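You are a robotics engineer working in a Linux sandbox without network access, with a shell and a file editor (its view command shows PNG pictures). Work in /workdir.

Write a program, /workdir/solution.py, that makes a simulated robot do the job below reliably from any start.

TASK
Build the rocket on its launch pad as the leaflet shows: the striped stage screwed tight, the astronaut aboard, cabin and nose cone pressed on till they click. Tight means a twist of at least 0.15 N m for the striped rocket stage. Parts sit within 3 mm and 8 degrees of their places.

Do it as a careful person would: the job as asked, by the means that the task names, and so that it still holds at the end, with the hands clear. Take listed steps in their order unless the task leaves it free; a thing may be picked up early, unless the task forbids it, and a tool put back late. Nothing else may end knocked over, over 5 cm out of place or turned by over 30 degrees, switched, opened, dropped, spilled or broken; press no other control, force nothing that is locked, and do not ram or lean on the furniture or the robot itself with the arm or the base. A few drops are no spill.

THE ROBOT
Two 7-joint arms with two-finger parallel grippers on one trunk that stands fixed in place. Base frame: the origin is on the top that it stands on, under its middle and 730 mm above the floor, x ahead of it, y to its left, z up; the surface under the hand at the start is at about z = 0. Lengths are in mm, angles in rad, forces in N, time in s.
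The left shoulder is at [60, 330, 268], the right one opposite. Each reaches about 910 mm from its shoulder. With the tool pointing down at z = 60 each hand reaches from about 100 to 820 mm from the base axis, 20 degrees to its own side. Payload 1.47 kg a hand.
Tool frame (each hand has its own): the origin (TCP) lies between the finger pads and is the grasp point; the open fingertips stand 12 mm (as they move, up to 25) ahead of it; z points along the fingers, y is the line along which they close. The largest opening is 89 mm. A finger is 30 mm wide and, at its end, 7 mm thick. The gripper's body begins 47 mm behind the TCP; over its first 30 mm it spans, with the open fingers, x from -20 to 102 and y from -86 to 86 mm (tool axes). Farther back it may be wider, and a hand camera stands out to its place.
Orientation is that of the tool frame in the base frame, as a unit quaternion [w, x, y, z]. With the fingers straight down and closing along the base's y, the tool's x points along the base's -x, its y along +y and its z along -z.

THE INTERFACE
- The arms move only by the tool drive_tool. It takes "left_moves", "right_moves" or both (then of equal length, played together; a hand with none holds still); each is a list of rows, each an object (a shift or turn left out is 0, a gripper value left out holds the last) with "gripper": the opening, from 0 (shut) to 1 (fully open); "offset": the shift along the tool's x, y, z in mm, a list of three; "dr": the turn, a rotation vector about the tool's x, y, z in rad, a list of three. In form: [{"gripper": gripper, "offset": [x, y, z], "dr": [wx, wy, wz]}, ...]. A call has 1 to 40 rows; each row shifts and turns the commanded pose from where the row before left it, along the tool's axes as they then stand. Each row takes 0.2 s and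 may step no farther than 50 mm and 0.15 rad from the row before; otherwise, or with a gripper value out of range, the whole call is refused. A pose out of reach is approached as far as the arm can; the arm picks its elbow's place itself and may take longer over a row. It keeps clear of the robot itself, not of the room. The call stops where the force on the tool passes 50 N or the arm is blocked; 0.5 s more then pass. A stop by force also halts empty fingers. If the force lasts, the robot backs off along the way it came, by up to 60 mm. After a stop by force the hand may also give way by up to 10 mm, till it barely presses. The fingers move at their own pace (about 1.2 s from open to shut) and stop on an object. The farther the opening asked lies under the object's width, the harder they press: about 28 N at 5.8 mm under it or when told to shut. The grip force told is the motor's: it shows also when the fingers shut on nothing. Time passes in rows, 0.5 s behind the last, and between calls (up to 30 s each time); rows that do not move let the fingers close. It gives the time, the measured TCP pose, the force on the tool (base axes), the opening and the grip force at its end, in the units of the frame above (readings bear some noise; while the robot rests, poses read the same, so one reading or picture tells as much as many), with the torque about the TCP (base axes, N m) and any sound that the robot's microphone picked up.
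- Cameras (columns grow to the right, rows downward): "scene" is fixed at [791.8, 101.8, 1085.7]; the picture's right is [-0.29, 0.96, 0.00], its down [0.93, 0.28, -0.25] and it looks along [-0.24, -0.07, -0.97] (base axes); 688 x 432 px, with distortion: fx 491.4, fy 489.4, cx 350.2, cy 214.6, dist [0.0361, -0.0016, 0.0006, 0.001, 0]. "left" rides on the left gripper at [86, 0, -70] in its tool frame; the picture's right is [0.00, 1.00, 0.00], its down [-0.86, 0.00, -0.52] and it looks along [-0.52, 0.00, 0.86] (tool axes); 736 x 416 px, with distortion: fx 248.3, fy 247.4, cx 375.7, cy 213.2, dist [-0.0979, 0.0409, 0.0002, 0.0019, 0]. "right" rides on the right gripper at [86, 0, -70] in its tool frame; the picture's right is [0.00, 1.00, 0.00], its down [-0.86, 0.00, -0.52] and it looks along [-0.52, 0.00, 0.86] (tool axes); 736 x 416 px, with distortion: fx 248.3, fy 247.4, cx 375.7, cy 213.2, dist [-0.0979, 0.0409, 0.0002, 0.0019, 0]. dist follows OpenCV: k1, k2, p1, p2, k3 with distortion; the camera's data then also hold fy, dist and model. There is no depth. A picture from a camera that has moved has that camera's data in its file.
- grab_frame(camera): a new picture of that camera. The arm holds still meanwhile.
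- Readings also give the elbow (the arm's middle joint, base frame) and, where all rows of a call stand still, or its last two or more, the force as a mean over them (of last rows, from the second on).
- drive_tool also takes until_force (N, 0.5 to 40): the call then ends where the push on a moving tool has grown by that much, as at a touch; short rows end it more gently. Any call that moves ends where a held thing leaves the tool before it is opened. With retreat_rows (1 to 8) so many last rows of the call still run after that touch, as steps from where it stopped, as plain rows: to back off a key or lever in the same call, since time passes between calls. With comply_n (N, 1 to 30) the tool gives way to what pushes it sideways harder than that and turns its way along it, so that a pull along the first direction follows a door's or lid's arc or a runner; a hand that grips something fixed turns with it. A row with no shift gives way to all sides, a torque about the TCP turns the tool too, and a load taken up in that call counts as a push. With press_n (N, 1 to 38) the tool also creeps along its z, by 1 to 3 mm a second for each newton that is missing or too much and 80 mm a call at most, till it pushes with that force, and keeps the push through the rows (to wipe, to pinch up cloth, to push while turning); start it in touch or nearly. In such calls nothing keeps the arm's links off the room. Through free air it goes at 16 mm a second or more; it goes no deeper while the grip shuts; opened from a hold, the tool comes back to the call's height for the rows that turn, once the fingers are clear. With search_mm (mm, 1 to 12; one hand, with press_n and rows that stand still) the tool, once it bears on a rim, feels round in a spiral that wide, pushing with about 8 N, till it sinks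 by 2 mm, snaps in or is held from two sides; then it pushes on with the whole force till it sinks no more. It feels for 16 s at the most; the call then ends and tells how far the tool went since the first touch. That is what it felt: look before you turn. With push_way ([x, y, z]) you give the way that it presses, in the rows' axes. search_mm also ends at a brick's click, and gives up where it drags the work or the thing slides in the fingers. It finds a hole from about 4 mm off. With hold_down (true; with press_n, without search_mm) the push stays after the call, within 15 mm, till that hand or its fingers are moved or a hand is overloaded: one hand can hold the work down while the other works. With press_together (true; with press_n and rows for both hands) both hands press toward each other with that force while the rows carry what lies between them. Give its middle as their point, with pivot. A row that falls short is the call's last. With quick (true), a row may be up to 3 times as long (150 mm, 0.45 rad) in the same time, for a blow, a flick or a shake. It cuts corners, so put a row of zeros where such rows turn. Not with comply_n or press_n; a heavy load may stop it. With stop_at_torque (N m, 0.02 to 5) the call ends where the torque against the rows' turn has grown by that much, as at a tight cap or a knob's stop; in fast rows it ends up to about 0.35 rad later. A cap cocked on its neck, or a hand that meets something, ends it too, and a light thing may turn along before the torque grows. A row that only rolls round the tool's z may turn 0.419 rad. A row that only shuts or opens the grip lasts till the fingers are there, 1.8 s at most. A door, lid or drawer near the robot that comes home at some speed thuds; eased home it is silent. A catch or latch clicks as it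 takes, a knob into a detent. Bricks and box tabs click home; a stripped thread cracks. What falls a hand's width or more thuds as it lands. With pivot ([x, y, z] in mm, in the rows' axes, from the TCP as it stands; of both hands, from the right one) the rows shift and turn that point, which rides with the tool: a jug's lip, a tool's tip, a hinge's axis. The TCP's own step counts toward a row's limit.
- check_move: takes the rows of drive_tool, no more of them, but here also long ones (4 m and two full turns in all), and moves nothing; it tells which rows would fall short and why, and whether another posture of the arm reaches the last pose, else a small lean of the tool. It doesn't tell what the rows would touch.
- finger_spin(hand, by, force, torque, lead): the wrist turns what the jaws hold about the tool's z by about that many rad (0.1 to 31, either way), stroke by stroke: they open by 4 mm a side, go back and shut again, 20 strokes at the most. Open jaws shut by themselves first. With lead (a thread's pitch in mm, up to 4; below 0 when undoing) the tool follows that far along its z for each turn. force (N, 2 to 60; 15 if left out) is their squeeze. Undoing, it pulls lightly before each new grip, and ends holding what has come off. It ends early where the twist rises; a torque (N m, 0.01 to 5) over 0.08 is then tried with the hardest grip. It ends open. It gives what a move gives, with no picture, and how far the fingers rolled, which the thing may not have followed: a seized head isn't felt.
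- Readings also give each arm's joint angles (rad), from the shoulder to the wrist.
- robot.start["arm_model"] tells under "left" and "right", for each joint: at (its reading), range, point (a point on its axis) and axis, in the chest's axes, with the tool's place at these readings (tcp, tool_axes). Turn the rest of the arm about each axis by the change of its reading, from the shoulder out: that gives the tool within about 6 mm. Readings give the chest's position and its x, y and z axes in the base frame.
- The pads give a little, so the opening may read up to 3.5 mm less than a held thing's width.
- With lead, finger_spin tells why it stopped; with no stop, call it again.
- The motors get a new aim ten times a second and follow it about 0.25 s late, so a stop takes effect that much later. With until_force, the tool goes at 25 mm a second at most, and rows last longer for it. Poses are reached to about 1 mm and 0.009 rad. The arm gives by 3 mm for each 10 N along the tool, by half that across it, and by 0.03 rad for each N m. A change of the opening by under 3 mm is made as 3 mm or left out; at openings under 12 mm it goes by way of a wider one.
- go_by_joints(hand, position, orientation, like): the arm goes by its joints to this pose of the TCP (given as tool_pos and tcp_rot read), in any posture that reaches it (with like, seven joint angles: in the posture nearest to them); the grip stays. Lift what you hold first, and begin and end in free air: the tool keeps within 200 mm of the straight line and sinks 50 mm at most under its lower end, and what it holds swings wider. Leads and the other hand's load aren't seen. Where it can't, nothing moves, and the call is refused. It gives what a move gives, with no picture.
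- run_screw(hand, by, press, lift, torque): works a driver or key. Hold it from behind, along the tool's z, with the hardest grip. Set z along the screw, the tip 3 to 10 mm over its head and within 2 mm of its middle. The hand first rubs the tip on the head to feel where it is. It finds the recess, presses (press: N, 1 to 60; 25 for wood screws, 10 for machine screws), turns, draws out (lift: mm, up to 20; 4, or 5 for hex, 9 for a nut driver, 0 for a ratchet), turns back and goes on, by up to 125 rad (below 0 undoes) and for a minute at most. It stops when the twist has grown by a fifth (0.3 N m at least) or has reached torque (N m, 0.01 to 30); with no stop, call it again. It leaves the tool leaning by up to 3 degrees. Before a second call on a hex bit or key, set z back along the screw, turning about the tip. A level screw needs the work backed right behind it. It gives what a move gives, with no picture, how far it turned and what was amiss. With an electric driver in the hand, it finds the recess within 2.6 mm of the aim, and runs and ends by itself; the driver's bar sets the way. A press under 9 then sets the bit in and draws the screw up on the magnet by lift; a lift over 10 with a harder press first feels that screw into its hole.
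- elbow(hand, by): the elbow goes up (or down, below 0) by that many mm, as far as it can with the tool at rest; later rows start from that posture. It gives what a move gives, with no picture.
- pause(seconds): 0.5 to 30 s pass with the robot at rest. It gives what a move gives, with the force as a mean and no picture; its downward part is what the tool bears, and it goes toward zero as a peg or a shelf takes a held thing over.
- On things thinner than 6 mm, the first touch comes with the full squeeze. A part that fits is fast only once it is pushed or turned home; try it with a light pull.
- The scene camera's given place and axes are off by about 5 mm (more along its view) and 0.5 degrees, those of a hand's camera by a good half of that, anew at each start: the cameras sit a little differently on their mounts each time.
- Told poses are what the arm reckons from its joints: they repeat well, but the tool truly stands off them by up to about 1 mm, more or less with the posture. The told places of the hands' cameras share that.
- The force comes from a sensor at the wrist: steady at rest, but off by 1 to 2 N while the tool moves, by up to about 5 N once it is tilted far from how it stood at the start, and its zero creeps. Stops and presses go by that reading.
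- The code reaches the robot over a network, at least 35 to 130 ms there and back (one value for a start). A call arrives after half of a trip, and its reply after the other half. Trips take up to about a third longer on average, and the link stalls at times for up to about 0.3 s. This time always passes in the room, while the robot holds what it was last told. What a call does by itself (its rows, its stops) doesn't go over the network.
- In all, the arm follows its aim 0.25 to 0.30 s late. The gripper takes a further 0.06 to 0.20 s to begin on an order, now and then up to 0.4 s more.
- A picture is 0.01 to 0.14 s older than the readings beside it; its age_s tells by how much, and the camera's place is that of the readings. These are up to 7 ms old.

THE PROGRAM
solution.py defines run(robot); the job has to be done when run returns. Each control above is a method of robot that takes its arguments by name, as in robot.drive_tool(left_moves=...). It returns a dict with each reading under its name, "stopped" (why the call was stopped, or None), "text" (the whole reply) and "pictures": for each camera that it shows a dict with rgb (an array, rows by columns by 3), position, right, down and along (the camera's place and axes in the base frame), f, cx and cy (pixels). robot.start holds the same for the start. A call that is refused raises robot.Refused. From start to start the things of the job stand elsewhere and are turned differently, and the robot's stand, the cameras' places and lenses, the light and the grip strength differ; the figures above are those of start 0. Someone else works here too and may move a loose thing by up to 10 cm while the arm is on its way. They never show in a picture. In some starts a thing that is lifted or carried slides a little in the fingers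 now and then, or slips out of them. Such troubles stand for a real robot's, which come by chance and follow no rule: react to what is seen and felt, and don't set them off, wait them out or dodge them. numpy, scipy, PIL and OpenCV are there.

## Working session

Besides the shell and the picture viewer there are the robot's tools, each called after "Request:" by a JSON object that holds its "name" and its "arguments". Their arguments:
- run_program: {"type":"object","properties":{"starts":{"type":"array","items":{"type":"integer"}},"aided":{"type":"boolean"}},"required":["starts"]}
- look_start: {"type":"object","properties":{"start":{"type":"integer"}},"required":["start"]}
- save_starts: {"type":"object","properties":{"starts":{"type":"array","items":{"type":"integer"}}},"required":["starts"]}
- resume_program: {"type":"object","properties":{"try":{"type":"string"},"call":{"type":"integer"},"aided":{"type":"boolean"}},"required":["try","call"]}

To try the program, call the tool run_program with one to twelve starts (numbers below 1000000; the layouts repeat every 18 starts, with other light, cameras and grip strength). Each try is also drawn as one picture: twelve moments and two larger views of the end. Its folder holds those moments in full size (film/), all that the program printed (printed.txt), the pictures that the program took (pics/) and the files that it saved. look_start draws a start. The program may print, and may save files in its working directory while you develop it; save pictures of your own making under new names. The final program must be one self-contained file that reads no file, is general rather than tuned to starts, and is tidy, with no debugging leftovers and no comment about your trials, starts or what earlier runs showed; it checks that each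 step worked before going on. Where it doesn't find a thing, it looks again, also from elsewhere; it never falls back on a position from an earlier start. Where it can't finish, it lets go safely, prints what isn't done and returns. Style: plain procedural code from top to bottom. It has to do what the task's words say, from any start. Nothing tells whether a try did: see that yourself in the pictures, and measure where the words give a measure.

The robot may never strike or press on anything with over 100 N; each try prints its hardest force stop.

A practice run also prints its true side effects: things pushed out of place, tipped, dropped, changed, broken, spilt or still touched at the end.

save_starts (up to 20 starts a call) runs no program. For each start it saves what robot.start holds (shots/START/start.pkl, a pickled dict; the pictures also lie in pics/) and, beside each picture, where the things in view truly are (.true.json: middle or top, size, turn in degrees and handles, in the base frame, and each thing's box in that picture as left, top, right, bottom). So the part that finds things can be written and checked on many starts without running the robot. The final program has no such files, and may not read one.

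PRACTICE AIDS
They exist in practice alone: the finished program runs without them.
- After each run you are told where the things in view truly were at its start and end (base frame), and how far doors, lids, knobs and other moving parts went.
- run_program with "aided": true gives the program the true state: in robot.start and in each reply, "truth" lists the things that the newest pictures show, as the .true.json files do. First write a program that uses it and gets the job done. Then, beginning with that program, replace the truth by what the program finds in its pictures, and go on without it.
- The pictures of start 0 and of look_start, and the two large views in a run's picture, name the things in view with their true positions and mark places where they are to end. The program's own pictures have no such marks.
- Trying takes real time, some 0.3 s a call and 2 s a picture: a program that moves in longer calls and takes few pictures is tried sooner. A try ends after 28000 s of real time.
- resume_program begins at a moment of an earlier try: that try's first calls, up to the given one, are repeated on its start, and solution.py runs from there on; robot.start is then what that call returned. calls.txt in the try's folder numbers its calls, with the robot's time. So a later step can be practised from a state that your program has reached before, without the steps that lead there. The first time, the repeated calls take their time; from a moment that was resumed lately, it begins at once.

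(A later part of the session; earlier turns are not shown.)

```bash
cd /workdir; sed -n 480,930p solution.py
```

```text
TABLE_MIDDLE = np.array([420.0, 0.0, 0.0])

# Balls that cover the links: the joint that each rides on, two shifts (along which joint's axis, how far) and the radius.
ARM_BALLS = np.array([(6, 6, 0, 5, 0, 52), (6, 6, -45, 5, 0, 50), (6, 6, -88, 5, 0, 50), (5, 6, 35, 5, 0, 50), (5, 4, 0, 5, 0, 62),
                      (5, 4, 0, 5, -62, 50), (5, 4, -70, 5, -66, 50), (5, 4, -140, 5, -45, 50), (5, 4, -90, 5, 0, 62),
                      (5, 4, -175, 5, 0, 70), (5, 4, -260, 5, 0, 78), (3, 3, -45, 4, 15, 70), (3, 3, 45, 4, 15, 70),
                      (1, 2, 117, 1, 0, 80), (1, 2, 205, 1, 0, 80), (1, 2, 293, 1, 0, 80)])
SHOULDER_BALLS = np.array([(1, 2, up, 1, inward, SHOULDER) for up, inward in ((0, 62), (45, 64), (90, 58), (135, 35))])


class Trouble(Exception):
    """A step that did not work."""


def arm_chain(hand, joints):
    """Tool poses, and a point on each joint's axis with that axis, for rows of joint angles."""
    model = STATE["arms"][hand]
    rotation, origin = np.tile(np.eye(3), (len(joints), 1, 1)), np.tile(STATE["chest"], (len(joints), 1))
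    points, axes = [], []
    for point, axis, angle in zip(np.array(model["point"]), unit(model["axis"]), (joints - model["at"]).T):
        points.append(rotation @ point + origin)
        axes.append(rotation @ axis)
        cross = np.cross(np.eye(3), axis)
        rotation = rotation @ (np.eye(3) + np.sin(angle)[:, None, None] * cross + (1 - np.cos(angle))[:, None, None] * (cross @ cross))
        origin = points[-1] - rotation @ point
    tools = np.tile(np.eye(4), (len(joints), 1, 1))
    tools[:, :3, :3], tools[:, :3, 3] = rotation @ np.array(model["tool_axes"]).T, rotation @ model["tcp"] + origin
    return tools, np.stack(points, 1), np.stack(axes, 1)


def solve_joints(hand, goals, joints, rounds=30, margin=1.0):
    """Joint angles for tool poses, from first guesses whose third joint stays. Also gives how
    awkward each posture is: infinite if it misses its goal or lies at a limit or a singularity."""
    joints, free = joints.copy(), [0, 1, 3, 4, 5, 6]
    for _ in range(rounds):
        tools, points, axes = arm_chain(hand, joints)
        miss = np.hstack([(goals - tools)[:, :3, 3] / 300, turn_vector(goals[:, :3, :3] @ tools[:, :3, :3].transpose(0, 2, 1))])
        slopes = np.concatenate([np.cross(axes, tools[:, None, :3, 3] - points) / 300, axes], 2)[:, free]
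        step = np.linalg.solve(slopes @ slopes.transpose(0, 2, 1) + 2e-3 * np.eye(6), slopes @ miss[..., None])[..., 0]
        joints[:, free] += step * np.minimum(1, 0.5 / (np.abs(step).max(1, keepdims=True) + 1e-9))
    joints[:, ::2] = wrap(joints[:, ::2])
    low, high = np.array(STATE["arms"][hand]["range"]).T
    room = np.minimum(joints - low, high - joints).min(1)
    agility = np.linalg.svd(slopes, compute_uv=False)[:, -1]
    cost = (0.6 * np.abs(joints[:, 2]) + 0.25 * np.abs(joints[:, 4]) + 0.1 * joints[:, 6] ** 2 + 4 * np.maximum(0.6 - room, 0)
            + 12 * np.maximum(0.25 - agility, 0) + np.maximum(450 - points[:, 3, 2], 0) / 150)
    easy = (room > 0.16 * margin) & (agility > 0.04 + 0.04 * margin) & (joints[:, 3] > 0.5 * margin)
    return joints, np.where(easy & (np.abs(miss).max(1) < 2e-3), cost, np.inf)


def other_hand(hand):
    return HANDS[hand == "left"]


def shoulder_of(hand):
    return STATE["chest"] + STATE["arms"][hand]["point"][0]


def joint_angles(hand):
    return np.array(STATE["now"][hand + "_joint angles"], float)


def roll_sense(hand):
    """Whether the last joint counts with the tool's z (1) or against it (-1)."""
    model = STATE["arms"][hand]
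    return np.sign(np.dot(model["axis"][6], model["tool_axes"][2]))


def finger_gap(hand):
    return STATE["now"][hand + "_finger_gap"]


def link_balls(points, axes, table):
    """Centres and radii of the balls of a table, for rows of joint places. The left arm mirrors the right."""
    joint, along, across = table[:, [0, 1, 3]].T.astype(int)
    return points[:, joint] + (table[:, 2:3] * axes[:, along] + table[:, 4:5] * axes[:, across]) * axes[:, :1, 2:], table[:, 5]


def arm_balls(hand, joints, gap, load=None):
    """Centres and radii of balls that cover the hand, a load, the forearm and, last, the upper arm, for rows of joint angles."""
    tools, points, axes = arm_chain(hand, joints)
    balls = hand_balls(gap)
    if load:
        spots = carry(load[1], load[0]["spots"])
        balls = np.vstack([balls, np.c_[spots, np.ones(len(spots))][::len(spots) // 40 + 1]])
    centres, radii = link_balls(points, axes, ARM_BALLS)
    return np.hstack([balls[:, :3] @ tools[:, :3, :3].transpose(0, 2, 1) + tools[:, None, :3, 3], centres]), np.r_[balls[:, 3], radii]


def shoulder_balls(hand, joints):
    return link_balls(*arm_chain(hand, joints)[1:], SHOULDER_BALLS)[0]


def clearances(hand, joints, gap=None, load=None, spare=()):
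    """For rows of joint angles, the distances from the arm to the table, to the other arm and to
    each thing that is not spared."""
    centres, radii = arm_balls(hand, joints, finger_gap(hand) if gap is None else gap, load)
    other = other_hand(hand)
    theirs, sizes = arm_balls(other, joint_angles(other)[None], finger_gap(other))
    theirs = list(zip(theirs[0, sizes > 10], sizes[sizes > 10]))
    theirs += [(centre, SHOULDER) for centre in shoulder_balls(other, joint_angles(other)[None])[0]]
    apart = [(np.linalg.norm(centres - centre, axis=-1) - radii - size - 15).min(1) for centre, size in theirs]
    for side, height in itertools.product(HANDS, (-90, -40, 10)):
        distances = np.linalg.norm(centres - shoulder_of(side) - height * Z, axis=-1) - radii - SHOULDER - 10
        apart.append(distances[:, :-3 if side == hand else None].min(1))
    result = [(centres[..., 2] - radii * np.where(radii > 50, 1.4, 1)).min(1), np.min(apart, 0)]
    for name, thing in STATE["things"].items():
        if name not in spare and name not in STATE["held"].values():
            local = carry(inverse(thing["pose"]), centres)
            near = np.linalg.norm(local - thing["shape"]["middle"], axis=-1) < thing["shape"]["radius"] + radii + 60
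            distance = np.full(near.shape, 200.0)
            distance[near] = -depth(thing["shape"], local[near])
            result.append((distance - radii).min(1))
    return np.array(result).T


def clearance(hand, joints, gap=None, load=None, spare=()):
    return clearances(hand, joints, gap, load, spare).min()


def misgivings(hand, joints):
    """The added cost of postures that are like one that was not reached, or that bring the shoulder's
    bulge near the leaflet, there or on the way. Till the leaflet is found, the bulge is kept from the front."""
    cost = np.zeros(len(joints))
    for side, posture in STATE["not reached"]:
        cost += 30 * (side == hand) * np.exp(-((joints - posture)[:, :6] ** 2).sum(1) / 0.15)
    if "leaflet" not in STATE["things"]:
        return cost + 10 * np.maximum(0.1 - joints[:, 0], 0)
    for share, weight in ((0.2, 0.4), (0.4, 0.4), (0.6, 0.4), (0.8, 0.4), (1, 1)):
        centres = shoulder_balls(hand, share * joints + (1 - share) * joint_angles(hand))
        room = -depth(SHAPES["leaflet"], carry(inverse(pose_of("leaflet")), centres)).max(1) - SHOULDER
        cost += weight * (np.maximum(10 - room, 0) / 4) ** 2
    return cost


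def postures(hand, goals, gap=None, load=None, spare=(), least=10):
    """The best posture for each tool pose and its cost, which grows as the clearance shrinks."""
    goals = np.array(goals)
    model = STATE["arms"][hand]
    wrists = goals[:, :3, 3] - 220 * goals[:, :3, 2] - shoulder_of(hand)
    bearing = np.arctan2(wrists[:, 1], wrists[:, 0]) * model["axis"][0][2]
    best, costs = np.zeros((len(goals), 7)), np.full(len(goals), np.inf)
    for elbow, roll, bend in ((0, 0, 1.2), (0, 0, -0.8), (0, 1.4, 1.1), (0, -1.4, 1.1), (0.7, 0.5, 1.2), (-0.7, -0.5, 1.2),
                              (0.7, -1, 1), (-0.7, 1, 1), (-1.2, 0.6, 1.2), (1.2, -0.6, 1.2)):
        open_ = np.flatnonzero(costs > 1.0)
        if len(open_) == 0:
            break
        seeds = np.tile([0, 0.3, elbow, 1.9, roll, bend, 0.0], (len(open_), 1))
        seeds[:, 0] = bearing[open_] - elbow
        twist = arm_chain(hand, seeds)[0][:, :3, :3].transpose(0, 2, 1) @ goals[open_, :3, :3]
        seeds[:, 6] = np.arctan2(twist[:, 1, 0] - twist[:, 0, 1], twist[:, 0, 0] + twist[:, 1, 1]) * roll_sense(hand)
        joints, cost = solve_joints(hand, goals[open_], seeds)
        good = cost < costs[open_]
        if good.any():
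            room = clearances(hand, joints[good], gap, load, spare)
            tightness = np.where(room < least, np.inf, (np.maximum(least + 12 - room, 0) / 8) ** 2).sum(1)
            cost[good] += tightness + misgivings(hand, joints[good])
        better = cost < costs[open_]
        best[open_[better]], costs[open_[better]] = joints[better], cost[better]
    return best, costs


def between(start, end, shares):
    """Poses on the straight way from one pose to another."""
    twist = turn_vector(end[:3, :3] @ start[:3, :3].T)
    return np.array([frame(start[:3, 3] + s * (end - start)[:3, 3], turn(s * twist) @ start[:3, :3]) for s in shares])


def straight_way(hand, joints, end):
    """The postures along a straight move of the tool, or None if the arm can't follow it."""
    start = arm_chain(hand, joints[None])[0][0]
    count = int(np.linalg.norm((end - start)[:3, 3]) / 12) + 2
    way, cost = solve_joints(hand, between(start, end, np.linspace(0, 1, count + 1)[1:]), np.tile(joints, (count, 1)), 12, 0.3)
    return way if np.isfinite(cost).all() and np.abs(np.diff(np.vstack([joints, way]), axis=0)).max() < 0.35 else None


def act(control, **arguments):
    STATE["now"] = getattr(STATE["robot"], control)(**arguments)
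    STATE["clicks"] += "snap" in STATE["now"]["text"]
    for hand, name in STATE["held"].items():
        if name:
            thing = STATE["things"][name]
            if hand + "_moves" in arguments or arguments.get("hand") == hand:
                thing["pose"] = told_pose(hand) @ thing["in hand"]
            if "left the tool" in STATE["now"]["text"] or finger_gap(hand) < 0.4 * thing["width"]:
                STATE["held"][hand], STATE["aim"][hand], thing["fallen"] = None, told_pose(hand), True
                raise Trouble(f"the {name} slipped out of the {hand} hand")
    return STATE["now"]


def told_pose(hand):
    w, x, y, z = STATE["now"][hand + "_tcp_rot"]
    return frame(STATE["now"][hand + "_tool_pos"], Rotation.from_quat([x, y, z, w]).as_matrix())


def drive(hand, goal, pace=40.0, twist=0.12, **options):
    """Moves the tool straight to a pose, by pace mm and twist rad a row at most. Gives the reply."""
    start = STATE["aim"][hand]
    length, angle = np.linalg.norm((goal - start)[:3, 3]), np.linalg.norm(turn_vector(goal[:3, :3].T @ start[:3, :3]))
    count = int(max(length / pace, angle / twist)) + 1
    way = between(start, goal, np.linspace(0, 1, count + 1))
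    steps = [inverse(a) @ b for a, b in zip(way, way[1:])]
    rows = [{"offset": step[:3, 3].tolist(), "dr": turn_vector(step[:3, :3]).tolist()} for step in steps]
    for first in range(0, count, 40):
        reply = act("drive_tool", **{hand + "_moves": rows[first:first + 40]}, **options)
        if reply["stopped"]:
            break
    told = told_pose(hand)
    line = unit((goal - start)[:3, 3])
    if reply["stopped"] and "on the row's line" in reply["stopped"]:
        share = line @ (told - start)[:3, 3] / (length + 1e-9)
        STATE["aim"][hand] = between(start, goal, [share])[0]
    elif reply["stopped"] or "press_n" in options:
        STATE["aim"][hand] = told
    else:
        STATE["aim"][hand] = goal
    return reply


def felt(hand):
    """The force and the torque on the tool, beyond what it bore when it last hung free."""
    return np.r_[STATE["now"][hand + "_wrist_force"], STATE["now"][hand + "_wrist_torque"]] - STATE["tare"][hand]


def tare(hand):
    STATE["tare"][hand] = STATE["tare"][hand] + felt(hand)


def bear_down(hand, force, rounds=3):
    """Shifts the commanded pose till the tool pushes straight down with a force. The arm's joints
    give under it, which would otherwise push the work sideways."""
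    for _ in range(rounds):
        excess = felt(hand)[:3] - force * Z
        if np.linalg.norm(excess) < 1.5:
            break
        (tool,), (points,), (axes,) = arm_chain(hand, joint_angles(hand)[None])
        levers = np.cross(axes, tool[:3, 3] - points)
        give = levers.T @ (levers / JOINT_STIFFNESS[:, None]) + tool[:3, :3] * TOOL_GIVE @ tool[:3, :3].T
        drive(hand, shift(*give @ excess) @ STATE["aim"][hand], 2)


def set_gap(hand, gap):
    """Opens or shuts the fingers. Gives the opening that they come to."""
    act("drive_tool", **{hand + "_moves": [{"gripper": float(np.clip(gap / FULL_GAP, 0, 1))}]})
    return finger_gap(hand)


def load_of(hand):
    name = STATE["held"][hand]
    return name and (STATE["things"][name]["shape"], STATE["things"][name]["in hand"])


def plan_travel(hand, goal, target):
    """The lowest free way to a pose and posture: straight up, over by the joints, straight down. In a cramped
    place the upright legs slant toward the table's middle. Gives the poses and postures between the legs."""
    start, joints, load = STATE["aim"][hand], joint_angles(hand), load_of(hand)
    ends = [clearance(hand, q[None], load=load) for q in (joints, target)]
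    for margin, slant in ((22, 0), (8, 0), (8, 0.002)):
        ways = [Z + slant * (TABLE_MIDDLE - pose[:3, 3]) * [1, 1, 0] for pose in (start, goal)]
        for height in (0, *range(int(min(start[2, 3], goal[2, 3])) + 25, 480, 25)):
            over = [shift(*max(height - pose[2, 3], 0) * way) @ pose for pose, way in zip((start, goal), ways)]
            legs = [straight_way(hand, q, top) if top[2, 3] > pose[2, 3] else q[None]
                    for q, pose, top in zip((joints, target), (start, goal), over)]
            if any(leg is None or clearance(hand, leg, load=load) < min(end, margin) - 2 for leg, end in zip(legs, ends)):
                continue
            across = np.linspace(legs[0][-1], legs[1][-1], int(np.abs(legs[0][-1] - legs[1][-1]).max() / 0.04) + 3)
            if clearance(hand, across, load=load) >= margin:
                return over, legs[1][-1]
    return None


def swing_over(hand, pose, posture):
    """Goes by the joints to a pose and posture, in shorter hops if the whole way is refused. Tells whether it got there."""
    for hops in (1, 3, 8):
        way = np.linspace(joint_angles(hand), posture, hops + 1)[1:]
        try:
            for joints, stop in zip(way, [*arm_chain(hand, way)[0][:-1], pose]):
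                x, y, z, w = Rotation.from_matrix(stop[:3, :3]).as_quat().tolist()
                reply = act("go_by_joints", hand=hand, position=stop[:3, 3].tolist(), orientation=[w, x, y, z], like=joints.tolist())
                STATE["aim"][hand] = told_pose(hand) if reply["stopped"] else stop
                if reply["stopped"]:
                    return False
            return True
        except STATE["robot"].Refused:
            continue
    return False


def travel(hand, goal, target):
    """Takes the hand to a pose and posture through free air. Where it can't go on, it turns back. Tells whether it got there."""
    plan = plan_travel(hand, goal, target)
    if plan is None:
        return False
    (first, second), posture = plan
    if first[2, 3] > STATE["aim"][hand][2, 3]:
        drive(hand, first)
    origin = STATE["aim"][hand], joint_angles(hand)
    if not swing_over(hand, second, posture):
        swing_over(hand, *origin)
    elif second[2, 3] > goal[2, 3] and drive(hand, goal)["stopped"]:
        drive(hand, second)
    elif np.linalg.norm((told_pose(hand) - goal)[:3, 3]) < 4:
        return True
    STATE["not reached"].append((hand, target))
    return False


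def pointing_down(position, yaw, pitch=0.0):
    """A tool pose whose camera looks along the heading yaw; pitch raises the camera's side."""
    return shift(*position) @ spin(yaw) @ spin(np.pi + pitch, Y)


def looking_at(point, distance, yaw, pitch=0.0):
    """The tool pose from which the hand's camera has a point in the middle of its picture."""
    return pointing_down(point, yaw, pitch) @ shift(*-carry(CAMERA_MOUNT, distance * Z))


def snap(camera):
    return make_view(STATE["robot"].grab_frame(camera=camera)["pictures"][camera], camera)


def begin(robot):
    STATE.update(robot=robot, now=robot.start, arms=robot.start["arm_model"], chest=np.array(robot.start["chest position"], float))
    for hand in HANDS:
        STATE["aim"][hand] = told_pose(hand)



# ------------------------------------------------------------------------------------- looking

def pose_of(name):
    return STATE["things"][name]["pose"]


def middle_of(name):
    return carry(pose_of(name), STATE["things"][name]["shape"]["middle"])


def note(name, pose):
    thing = STATE["things"].setdefault(name, dict(kind=kind_of(name), shape=SHAPES[kind_of(name)]))
    thing["pose"] = frame(pose[:3, 3], turn(turn_vector(pose[:3, :3])))


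def solids(but=(), near=None, within=400):
    """The things that may hide something, as hidden() takes them."""
    return [(thing["shape"], thing["pose"], 0.5) for name, thing in STATE["things"].items()
            if name not in but and (near is None or np.linalg.norm(middle_of(name) - near) < within + thing["shape"]["radius"])]


def sight_fingers(views):
    """Finds roughly how the hands' cameras sit on their mounts, from where the open fingers show dark."""
    steps = np.arange(-9, 9.1, 0.6)
    shifts = np.array(list(itertools.product(steps, steps, 1.3 * steps[::3])))
    for hand in HANDS:
        own = [view for view in views if view["camera"] == hand]
        STATE["mount error"][hand] = np.eye(4)
        if own:
            image, tool = np.mean([view["rgb"].mean(2) for view in own], 0), own[0]["tool"]
            points = carry(tool, FINGER_POINTS) - (shifts @ own[0]["told"][:3, :3].T)[:, None]
            outside, inside = (sample(image, project(own[0], points + way * FINGER_OUTWARD @ tool[:3, :3].T)) for way in (0.7, -0.7))
            STATE["mount error"][hand] = shift(*shifts[(outside - inside).sum(1).argmax()])


def calibrate(names, views, reaches):
    """Finds how the cameras sit on their mounts, from the open fingers and from flat-standing things
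    in their views, along with the places of those things."""
    cameras = sorted({view["camera"] for view in views})
    slack = np.concatenate([[20, 20, 0.7, 0.002, 0.002, 0.5]] * len(names) + [[4, 4, 4, 0.008, 0.008, 0.008]] * len(cameras)
                           + [[0.3] * 3] * len(views))
    gone = np.zeros(len(slack))
    for reach in reaches:
        rows, values = [np.diag(1 / slack)], [-gone / slack]
        for (k, view), (n, name) in itertools.product(enumerate(views), enumerate(names)):
            eye, origin = camera_pose(view), pose_of(name)[:3, 3]
            mount, own = 6 * (len(names) + cameras.index(view["camera"])), 6 * (len(names) + len(cameras)) + 3 * k
            points, tangents = seen_outline(view, SHAPES[name], pose_of(name), solids([name], origin, 250))
            block, value = edge_rows(view, points + gone[own:own + 3], tangents, reach, origin)
            along, about = block[:, :3], block[:, 3:] + np.cross(origin - eye[:3, 3], block[:, :3])
            row = np.zeros((len(block), len(slack)))
            row[:, 6 * n:6 * n + 6], row[:, own:own + 3] = block, along
            row[:, mount:mount + 6] = -np.hstack([along @ eye[:3, :3], about @ eye[:3, :3]])
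            rows.append(row)
            values.append(value)
        for view in (view for view in views if view["camera"] in HANDS):
            eye, mount = camera_pose(view), 6 * (len(names) + cameras.index(view["camera"]))
            points, tangents = carry(view["tool"], FINGER_POINTS), FINGER_TANGENTS @ view["tool"][:3, :3].T
            block, value = edge_rows(view, points, tangents, min(reach, 3), eye[:3, 3])
            row = np.zeros((len(block), len(slack)))
            row[:, mount:mount + 6] = -block @ np.kron(np.eye(2), eye[:3, :3])
            rows.append(row)
            values.append(value)
        step = np.linalg.lstsq(np.vstack(rows), np.concatenate(values), rcond=None)[0]
        gone += step
        steps = step[:6 * (len(names) + len(cameras))].reshape(-1, 6)
        for name, own in zip(names, steps):
            STATE["things"][name]["pose"] = moved(pose_of(name), own, pose_of(name)[:3, 3])
        for camera, own in zip(cameras, steps[len(names):]):
            STATE["mount error"][camera] = STATE["mount error"][camera] @ frame(own[:3], turn(own[3:]))


def visit(hand, choices, least=15, prices=0):
    """Goes to the easiest of some tool poses. Gives its index, or None if none can be reached."""
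    targets, costs = postures(hand, choices, load=load_of(hand), least=least)
    costs += prices + 0.15 * np.abs(targets - joint_angles(hand)).max(1)
    for k in np.argsort(costs)[:5]:
        if np.isfinite(costs[k]) and travel(hand, choices[k], targets[k]):
            return k
    return None


def park(hand):
    """Takes a hand out of the other's way."""
    side = 1 if hand == "left" else -1
    if side * STATE["aim"][hand][1, 3] < 400 or STATE["aim"][hand][2, 3] < 280:
        visit(hand, [pointing_down((x, side * y, z), np.pi + side * 0.3) for x in (340, 400) for y in (430, 480) for z in (320, 380)])


def nearest_hands(point):
    return sorted(HANDS, key=lambda hand: np.linalg.norm(shoulder_of(hand) - point))


def look_round(hand, point, stations):
    """Views of a point from stations, each given as its turn from the hand's own side, distance and pitch."""
    facing, views = heading(shoulder_of(hand) - point), []
    for turned, distance, pitch in stations:
        if visit(hand, [looking_at(point, distance + more, facing + turned * factor, pitch + lean)
                        for more in (0, 45) for factor in (0.75, 1.25) for lean in (-0.15, 0.15)]) is not None:
            views.append(snap(hand))
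    return views


def look_closely(hand, point):
    """Two close views of a point, from the usual sides or else from wherever the hand can see it."""
    views = look_round(hand, point, ((1.1, 175, 0.1), (-1.1, 175, 0.1)))
    stations = np.array(list(itertools.product((180, 230, 290), np.arange(12) * np.pi / 6, (-0.2, 0.1, 0.4, 0.65))))
    choices = np.array([looking_at(point, *station) for station in stations])
    eyes = (choices @ CAMERA_MOUNT)[:, :3, 3]
    for _ in range(2 - len(views)):
        fair = [k for k, eye in enumerate(eyes) if all(angle_between(eye - point, view["told"][:3, 3] - point) > 0.4 for view in views)
                and not hidden(point[None], eye, solids(set(STATE["things"]) - {"leaflet", "stand"}))[0]]
        if visit(hand, choices[fair], 10, stations[fair, 0] / 25) is not None:
            views.append(snap(hand))
    return views


# ------------------------------------------------------------------------------------- finding

# The ranges of each paint's warmth (red over blue), tint (green over both) and lightness, as
# logarithms of their ratios to the table's.
QUALITIES = ("warmth", "tint", "lightness")
PAINTS = {
```

```bash
cd /workdir; awk 'length>135{print FILENAME": "FNR": "length}' src/[a-m]_*.py
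```

```text
src/g_find.py: 297: 136
src/g_find.py: 362: 139
src/g_find.py: 371: 208
src/h_locate.py: 71: 138
src/h_locate.py: 184: 174
src/i_grasp.py: 220: 173
```

```bash
cd /workdir; sed -n 930,1300p solution.py
```

```text
PAINTS = {
    "red": dict(warmth=(0.4, 9), tint=(-9, -0.12)),
    "orange": dict(warmth=(0.55, 9), tint=(-0.14, 0.2)),
    "blue": dict(warmth=(-9, -0.4)),
    "bluish": dict(warmth=(-9, -0.21)),
    "glass": dict(warmth=(-9, -0.21)),
    "slate": dict(warmth=(-0.28, -0.115)),
    "white": dict(warmth=(-0.2, 0.1), lightness=(0.17, 9)),
    "black": dict(lightness=(-9, -0.6)),
}

# For each kind of part: the leans of its axis in which it can rest, the turn about that axis that
# leaves it as it was (0 for any), and the paint that it is first noticed by.
LOOKS = {
    "nozzle": ((0, 1.97, np.pi), 0, "black"),
    "tail": ((0, 1.57, np.pi), np.pi / 2, "white"),
    "fin": ((0, 1.57, -1.57), 2 * np.pi, "red"),
    "ring": ((0, 1.57), 0, "blue"),
    "stage": ((0, 1.57, np.pi), 0, "white"),
    "cabin": ((0, 1.57, np.pi), 0, "blue"),
    "astronaut": ((0, 1.57), 0, "orange"),
    "nose": ((0, 1.85), 0, "red"),
}

# What stands flat on the table and is found by its outline alone, with the turn that leaves that outline as it was.
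FURNITURE = {"fin board": 2 * np.pi, "hull board": np.pi, "pad": 0.1, "leaflet": 2 * np.pi}
FLAT = ("fin board", "hull board", "pad")
GRID_PITCH = 3.5

# Steps (shift and turn) that shake a doubtful fit out of a wrong match: they tip a part about its foot, or shift it.
SHAKES = [size * np.r_[15 * level(angle), level(angle + np.pi / 2)]
          for size in (0.35, 0.2) for angle in np.arange(6) * np.pi / 3 + size * 3]
SHAKES += [np.r_[corner, 0, 0, 0] for corner in itertools.product((2.5, -2.5), repeat=3)]


def cover(view, mask, points):
    """Blacks out in a mask what the hull of some points covers."""
    points = points[carry(inverse(camera_pose(view)), points)[:, 2] > 12]
    if len(points) > 2:
        cv2.fillConvexPoly(mask, cv2.convexHull(np.clip(project(view, points), -3000, 3000).astype(np.int32)), 0)


def mask_robot(view):
    """Notes which pixels show no arm at all, and which at least not the arm of the other hand."""
    directions = unit([d for d in itertools.product((-1, 0, 1), repeat=3) if any(d)])
    mask = np.ones(view["rgb"].shape[:2], np.float32)
    if view["camera"] in HANDS:
        mask[-40:, 130:-110] = 0
    for hand in sorted(HANDS, key=lambda hand: hand == view["camera"]):
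        view["unobstructed"] = mask.copy() if hand == view["camera"] else mask
        (centres,), radii = arm_balls(hand, joint_angles(hand)[None], finger_gap(hand))
        for centre, radius in zip(centres, radii):
            if np.linalg.norm(centre - view["told"][:3, 3]) > radius + 25:
                cover(view, mask, centre + (radius + 2) * directions)
    view["free"] = mask


def gauge_table(views):
    """Notes the table's colour as each camera shows it."""
    grid = np.array(list(itertools.product(range(200, 660, 12), range(-600, 600, 12), [0.0])))
    for camera in {view["camera"] for view in views}:
        colours = []
        for view in (view for view in views if view["camera"] == camera):
            pixels = project(view, grid)
            free = in_picture(view, pixels) & (sample(view["free"], pixels)[:, 0] == 1)
            colours.append(np.log(sample(view["rgb"], pixels)[free, 0] + 4))
        colours = np.vstack(colours)
        warmth = colours[:, 0] - colours[:, 2]
        usual = max(warmth[::20], key=lambda value: (np.abs(warmth - value) < 0.02).sum())
        STATE["table"][camera] = np.median(colours[np.abs(warmth - usual) < 0.03], 0)


def in_range(values, low, high, blur):
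    return (np.tanh((values - low) / (blur + 0.15 * abs(low))) - np.tanh((values - high) / (blur + 0.15 * abs(high)))) / 2


def colours_of(view):
    """The QUALITIES of each pixel of a view."""
    if "colours" not in view:
        logs = (np.log(view["rgb"] + 4) - STATE["table"][view["camera"]]).astype(np.float32)
        warmth, bright = logs[..., 0] - logs[..., 2], logs.max(2)
        slate = in_range(warmth, *PAINTS["slate"]["warmth"], 0.012)
        ground = (slate + in_range(warmth, -0.035, 0.035, 0.012)) * view["free"] * (bright > -0.9) + 1e-4
        total, weight = (cv2.blur(cv2.blur(image.astype(np.float32), (91, 91)), (91, 91))
                         for image in (ground * (bright + 0.25 * slate), ground))
        lightness = bright - total / weight + np.clip(view["rgb"].min(2) - 215, 0, 30) / 200
        view["colours"] = np.dstack([warmth, logs[..., 1] - logs[..., ::2].mean(2), lightness]).astype(np.float32)
    return view["colours"]


def paint_fit(colours, paint):
    """How well colours fit a paint, from 0 to 1."""
    return np.prod([in_range(colours[..., QUALITIES.index(key)], *limits, 0.04 if key == "lightness" else 0.012)
                    for key, limits in PAINTS[paint].items()], 0).astype(np.float32)


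def unexplained(view, names):
    """A mask of the pixels that neither the robot nor a known thing takes, save for the named ones and the flat ones."""
    mask = view["free"].copy()
    for name, thing in STATE["things"].items():
        if name not in names and name not in FLAT:
            for piece in thing["shape"]["pieces"]:
                cover(view, mask, carry(thing["pose"], piece["corners"]))
    mask[[0, -1]] = mask[:, [0, -1]] = 0
    return mask


def view_weight(view, points):
    return (view["focal"][0] / np.maximum(np.linalg.norm(points - view["told"][:3, 3], axis=-1), 200)) ** 2


def sureness(paint, upward):
    """How surely a paint shows as such on a side that faces so far up: white is shaded, glass gleams."""
    return np.clip(upward, 0.3, 1) if paint == "white" else 0.15 if paint == "glass" else 1


def paint_scores(shape, poses, views, maps):
    """How much of the right paint the shape would cover in each pose, less the wrong paint."""
    some = slice(240)
    points = shape["spots"][some] @ poses[:, :3, :3].transpose(0, 2, 1) + poses[:, None, :3, 3]
    normals = shape["normals"][some] @ poses[:, :3, :3].transpose(0, 2, 1)
    total = np.zeros(len(poses))
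    for view, images in zip(views, maps):
        pixels = project(view, points)
        areas = np.maximum((normals * unit(view["told"][:3, 3] - points)).sum(2), 0) * view_weight(view, poses[:1, :3, 3])
        for paint, image in images.items():
            own = shape["paints"][some] == paint
            if own.any():
                total += (np.maximum(sample(image, pixels[:, own]), -sureness(paint, normals[:, own, 2])) * areas[:, own]).sum(1)
    return total


def paint_height(kind):
    """The mean height of a kind of thing's main paint."""
    return SHAPES[kind]["spots"][SHAPES[kind]["paints"] == LOOKS[kind][2], 2].mean()


def likely_places(kind, views, maps, middle, within):
    """The places where a patch of the shape's main paint and size is seen."""
    shape, paint = SHAPES[kind], LOOKS[kind][2]
    pitch = shape["radius"] / 8
    steps = np.arange(-within - 3 * shape["radius"], within + 3 * shape["radius"], pitch)
    grid = np.stack(np.meshgrid(middle[0] + steps, middle[1] + steps, 6 + 0.8 * paint_height(kind)), -1)[:, :, 0]
    heat, weight = 0, 0.1
    for view, images in zip(views, maps):
        values, share = sample(images[paint], project(view, grid)), view_weight(view, grid)
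        heat, weight = heat + share * np.maximum(values, 0), weight + share * np.abs(values)
    heat = cv2.GaussianBlur(heat / weight, (0, 0), 2.5)
    lines = np.ones((1, 29)), np.ones((29, 1)), np.eye(21), np.eye(21)[::-1]
    heat -= np.max([cv2.morphologyEx(heat, cv2.MORPH_OPEN, line.astype(np.uint8)) for line in lines], 0)
    peaks = (heat == cv2.dilate(heat, np.ones((9, 9)))) & (heat > 0.03) & (np.linalg.norm((grid - middle)[..., :2], axis=2) < within)
    return grid[peaks][np.argsort(-heat[peaks])[:6]]


def nudged(shape, poses, steps, highest):
    """The poses moved by steps (shift and turn), with the shape's lowest point between the table and a height."""
    result = poses.copy()
    result[:, :3, :3] = Rotation.from_rotvec(steps[:, 3:]).as_matrix() @ poses[:, :3, :3]
    result[:, :3, 3] += steps[:, :3] + (poses - result)[:, :3, :3] @ shape["middle"]
    lowest = (result[:, 2, :3] @ shape["corners"].T).min(1) + result[:, 2, 3]
    result[:, 2, 3] += np.clip(lowest, 0, highest) - lowest
    return result


def rough_poses(kind, place, views, maps):
    """Nudges every resting pose of a thing at a place toward more of the right paint. Gives scores
    and poses, the best first."""
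    shape, (leans, period, _) = SHAPES[kind], LOOKS[kind]
    poses = np.array([shift(*place) @ spin(angle) @ spin(lean, X) @ shift(*-shape["middle"]) for lean in leans
                      for angle in np.arange(0, 2 * np.pi if abs(np.sin(lean)) > 0.1 else max(period, 0.1), np.pi / 6)])
    above = place * [1, 1, 0] + [[0, 0, 33]]
    by_rack = "fin board" in STATE["things"] and depth(SHAPES["fin board"], carry(inverse(pose_of("fin board")), above))[0] > -15
    highest = 34 if by_rack else 12
    poses = nudged(shape, poses, np.zeros((len(poses), 6)), highest / 2)
    ways = np.diag([0.2 * shape["radius"], 0.2 * shape["radius"], 4, 0.13, 0.13, 0.2])
    for scale, count in ((1, 36), (1, 12), (0.7, 8), (0.5, 6), (0.35, 6), (0.25, 5), (0.15, 5), (0.08, 5)):
        steps = np.vstack([np.zeros(6), scale * ways, -scale * ways])
        neighbours = nudged(shape, np.repeat(poses, len(steps), 0), np.tile(steps, (len(poses), 1)), highest)
        scores = paint_scores(shape, neighbours, views, maps)
        here, ahead, back = np.split(scores.reshape(len(poses), -1), [1, 1 + len(ways)], 1)
        shares = np.clip((ahead - back) / np.maximum(4 * here - 2 * (ahead + back), 1e-3), -1, 1)
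        poses, scores = nudged(shape, poses, scale * shares @ ways, highest), scores.reshape(len(poses), -1).max(1)
        axes, kept = poses[:, :3, 2] + poses[:, :3, 0] * (period > 2), []
        for k in np.argsort(-scores):
            if all(angle_between(axes[k], axes[other]) > 0.25 for other in kept):
                kept.append(k)
        poses, scores = poses[kept[:count]], scores[kept[:count]]
    return list(zip(scores, poses))


def edge_support(shape, pose, views, others, riders=()):
    """For each visible point of a shape's outline, how well an edge in the views bears it out."""
    matches = [match_edges(view, *seen_outline(view, shape, pose, others, riders), 2) for view in views]
    return np.concatenate([clearness * np.exp(-(distance / 1.2) ** 2) for _, distance, clearness in matches])


def edge_share(shape, pose, views, others, riders=()):
    """The share of a shape's visible outline that the views bear out."""
    edges = edge_support(shape, pose, views, others, riders)
    return edges.sum() / (len(edges) + 10)


def square_up(shape, pose, views, others, slack):
    """Turns a round shape with a square part about its axis, till that part lies on its edges too."""
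    pose = max((pose @ spin(angle) for angle in np.arange(9) * np.pi / 18),
               key=lambda pose: (edge_support(shape, pose, views, others) - 0.2).sum())
    return fit(shape, pose, views, (3, 2), slack, others=others)


def paint_support(shape, pose, views, others):
    """The share of a shape's visible paint that the views bear out."""
    paints, areas = [], []
    for view in views:
        eye, points = camera_pose(view)[:3, 3], carry(pose, shape["spots"])
        facing, pixels = (shape["normals"] @ pose[:3, :3].T * unit(eye - points)).sum(1), project(view, points)
        seen = (facing > 0.2) & in_picture(view, pixels)
        seen[seen] = ~hidden(points[seen], eye, view["blockers"] + [(shape, pose, 0.6), *others])
        for paint in set(shape["paints"][seen]):
            own = seen & (shape["paints"] == paint)
            paints += list(paint_fit(sample(colours_of(view), pixels[own])[:, 0], paint))
            areas += list(facing[own] * sureness(paint, shape["normals"][own] @ pose[2, :3]) * view_weight(view, points[own]))
    return np.dot(paints, areas) / (np.sum(areas) + 1)


def judge(shape, pose, views, others=()):
    """The evidence for a shape in a pose: all that its edges gather, and the share of its edges and
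    paint that the pictures bear out. Both dwindle if it would reach into the table."""
    edges, sunk = edge_support(shape, pose, views, others), -carry(pose, shape["corners"])[:, 2].min()
    weight = paint_support(shape, pose, views, others) / (1 + (max(sunk - 3, 0) / 6) ** 2)
    gathered = (edges - 0.2).sum()
    return min(gathered, gathered * weight), edges.sum() / (len(edges) + 10) * weight


def sharpen(kind, pose, views, others):
    """Fits a kind of part to the edges, from a rough pose. Gives the evidence, the share borne out and the pose."""
    shape, slack = SHAPES[kind], (10, 10, 10, 0.3, 0.3, 0.5)
    close = max(view_weight(view, pose[:3, 3]) for view in views) > 1
    pose = fit(shape, pose, views, (8, 5, 3, 2) if close else (5, 3, 2), slack, others=others)
    if kind == "tail":
        pose = square_up(shape, pose, views, others, slack)
    return (*judge(shape, pose, views, others), pose)


def evidence_of(entry):
    return entry[0]


def shake(kind, entry, views, others):
    """A fit, or a better one nearby if it is in doubt."""
    for sure in (0.45, 0.33, 0.33):
        before = entry
        for step in SHAKES:
            if 0.06 < entry[1] < sure:
                pose = moved(entry[2], step, carry(entry[2], SHAPES[kind]["middle"]))
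                entry = max(entry, sharpen(kind, pose, views, others), key=evidence_of)
        if entry is before:
            break
    return entry


def levelled(kind, entry, views, others):
    """A fit, or a better one that leans less."""
    axis = entry[2][:3, 2]
    if not 0.7 < abs(axis[2]) < 0.99:
        return entry
    step = np.r_[0, 0, 0, turn_vector(swing(axis, Z * np.sign(axis[2])))]
    return max(entry, sharpen(kind, moved(entry[2], step, carry(entry[2], paint_height(kind) * Z)), views, others), key=evidence_of)


def settle(kind, poses, views, others):
    """The best fit from some rough poses, which is also tried level and upside down."""
    entry = max((sharpen(kind, pose, views, others) for pose in poses), key=evidence_of)
    entry = levelled(kind, shake(kind, entry, views, others), views, others)
    if np.pi in LOOKS[kind][0]:
        flips = [entry[2] @ shift(z=2 * pivot) @ spin(np.pi, X) for pivot in (SHAPES[kind]["middle"][2], paint_height(kind))]
        flipped = max((sharpen(kind, pose, views, others) for pose in flips), key=evidence_of)
        if flipped[0] > entry[0]:
            entry = levelled(kind, shake(kind, flipped, views, others), views, others)
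    return entry


def sightings(name, views, masks, middle, within, others):
    """The best pose of a thing at each place where it may be, with the share of it that is borne out."""
    kind = kind_of(name)
    shape = SHAPES[kind]
    maps = [{paint: (2 * paint_fit(colours_of(view), paint) - 1) * mask for paint in set(shape["paints"])}
            for view, mask in zip(views, masks)]
    rough = [rough_poses(kind, place, views, maps) for place in likely_places(kind, views, maps, middle, within)]
    top = max((poses[0][0] for poses in rough), default=0)
    groups = [[pose for k, (score, pose) in enumerate(poses) if score > max(0.6 * poses[0][0], 0.15 * top, 0) or k < 2 and within > 150]
              for poses in rough]
    if name in STATE["things"] and np.linalg.norm(middle_of(name) - middle) < within:
        groups.append([pose_of(name), fit(shape, pose_of(name), views, (12, 8, 5), (10, 10, 0.1, 0.002, 0.002, 0.02), others=others)])
    result = []
    for poses in filter(None, groups):
        place, spots = carry(poses[0], shape["middle"]), carry(poses[0], shape["spots"])
        nearby = [(other, pose, least) for other, pose, least in others
                  if np.linalg.norm(carry(pose, other["middle"]) - place) < other["radius"] + shape["radius"] + 100]
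        best = sorted(views, key=lambda view: -view_weight(view, place) * sample(view["free"], project(view, spots)).mean()
                      * in_picture(view, project(view, place)))
        result.append(settle(kind, poses, best[:3], nearby))
    return result


def search(names, views, middle, within):
    """Looks for things within a distance of a place. Gives for those found how much is borne out, and the pose."""
    masks, others = [unexplained(view, names) for view in views], solids(names)
    places, found, gains = [], {}, np.zeros((len(names), 7 * len(names)))
    for row, name in enumerate(names):
        shape = SHAPES[kind_of(name)]
        for evidence, share, pose in sorted(sightings(name, views, masks, middle, within, others), key=evidence_of, reverse=True):
            place = carry(pose, shape["middle"])
            column = next((k for k, other in enumerate(places) if np.linalg.norm(other - place) < 0.7 * shape["radius"]), len(places))
            places += [place] * (column == len(places))
            doubted = any(name == other and np.linalg.norm(place - spot) < 20 for other, spot in STATE["not there"])
            trust = 0.5 if doubted and within > 150 else 1
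            if (row, column) not in found:
                found[row, column] = trust * share, pose
                gains[row, column] = np.log1p(trust * share / 0.05) + np.log1p(trust * max(evidence, 0) / 20)
    pairs = zip(*linear_sum_assignment(gains, maximize=True))
    return {names[row]: found[row, column] for row, column in pairs if (row, column) in found}


def edge_field(views, masks, grid):
    """The edges that the views agree on in a level grid, as complex numbers: their clearness, at twice their direction."""
    total, weight = 0, 1
    for view, mask in zip(views, masks):
        pixels = project(view, grid)
        image, seen = np.log(sample(view["rgb"], pixels) + 20), cv2.erode(sample(mask, pixels), np.ones((3, 3)))
        square = ((cv2.Sobel(image, -1, 0, 1) - 1j * cv2.Sobel(image, -1, 1, 0)) ** 2).sum(2)
        total, weight = total + seen * square / (np.abs(square) + 0.1), weight + seen
    return (cv2.GaussianBlur((total / weight).real, (0, 0), 1.2) + 1j * cv2.GaussianBlur((total / weight).imag, (0, 0), 1.2))


def outline_places(name, views, middle, within):
    """The free places on the table, as poses, where the level edges of a piece of furniture are borne out best."""
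    shape, masks = SHAPES[name], [unexplained(view, [name]) for view in views]
    count = fft.next_fast_len(int(2 * (within + shape["radius"]) / GRID_PITCH))
    steps = GRID_PITCH * (np.arange(count) - count // 2)
    grid = np.stack(np.meshgrid(middle[0] + steps, middle[1] + steps, 0.0), -1)[:, :, 0]
    edges = shape["edges"][np.abs(shape["edges"][:, 5]) < 0.1]
    heights = np.round(edges[:, 2] / 12)
    layers = [edges[heights == height] for height in np.unique(heights) if np.mean(heights == height) > 0.05]
    fields = [fft.fft2(edge_field(views, masks, grid + layer[:, 2].mean() * Z)) for layer in layers]
    best, yaws = np.zeros((2, count, count))
    for yaw in np.arange(0, FURNITURE[name], 8 / shape["radius"]):
        patterns = np.zeros((len(layers), count, count), np.complex64)
        for pattern, layer in zip(patterns, layers):
            points, tangents = (layer[:, k:k + 3] @ turn(yaw * Z).T for k in (0, 3))
            np.add.at(pattern, tuple(np.round(points[:, 1::-1].T / GRID_PITCH).astype(int)), (tangents @ [1, 1j, 0]) ** 2)
        votes = fft.ifft2(sum(field * fft.fft2(pattern).conj() for field, pattern in zip(fields, patterns))).real
        best, yaws = np.maximum(best, votes), np.where(votes > best, yaw, yaws)
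    peaks = (best == cv2.dilate(best, np.ones((13, 13)))) & (np.linalg.norm((grid - middle)[..., :2], axis=2) < within)
    for other in (other for other in ("stand", *FURNITURE) if other != name and other in STATE["things"]):
        peaks[peaks] = depth(SHAPES[other], carry(inverse(pose_of(other)), grid[peaks] + 6 * Z)) < -0.7 * shape["corners"].max(0)[:2].min()
    return [shift(*grid[peaks][k]) @ spin(yaws[peaks][k]) for k in np.argsort(-best[peaks])[:12]]


def find_furniture(name, views, middle=TABLE_MIDDLE, within=680, least=0.25):
    """Notes the place of a piece of furniture if the views show it clearly enough. Tells whether they do."""
    shape, others, slack = SHAPES[name], solids([name]), (20, 20, 0.3, 0.002, 0.002, 0.3)
    poses = [fit(shape, pose, views, (8, 5, 3, 2), slack, others=others) for pose in outline_places(name, views, middle, within)]
    pose = max(poses, key=lambda pose: (edge_support(shape, pose, views, others) - 0.13).sum(), default=None)
    if pose is None or edge_share(shape, pose, views, others) < least:
        return False
    note(name, square_up(shape, pose, views, others, slack) if name == "pad" else pose)
    return True


# ------------------------------------------------------------------------------------ locating
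```

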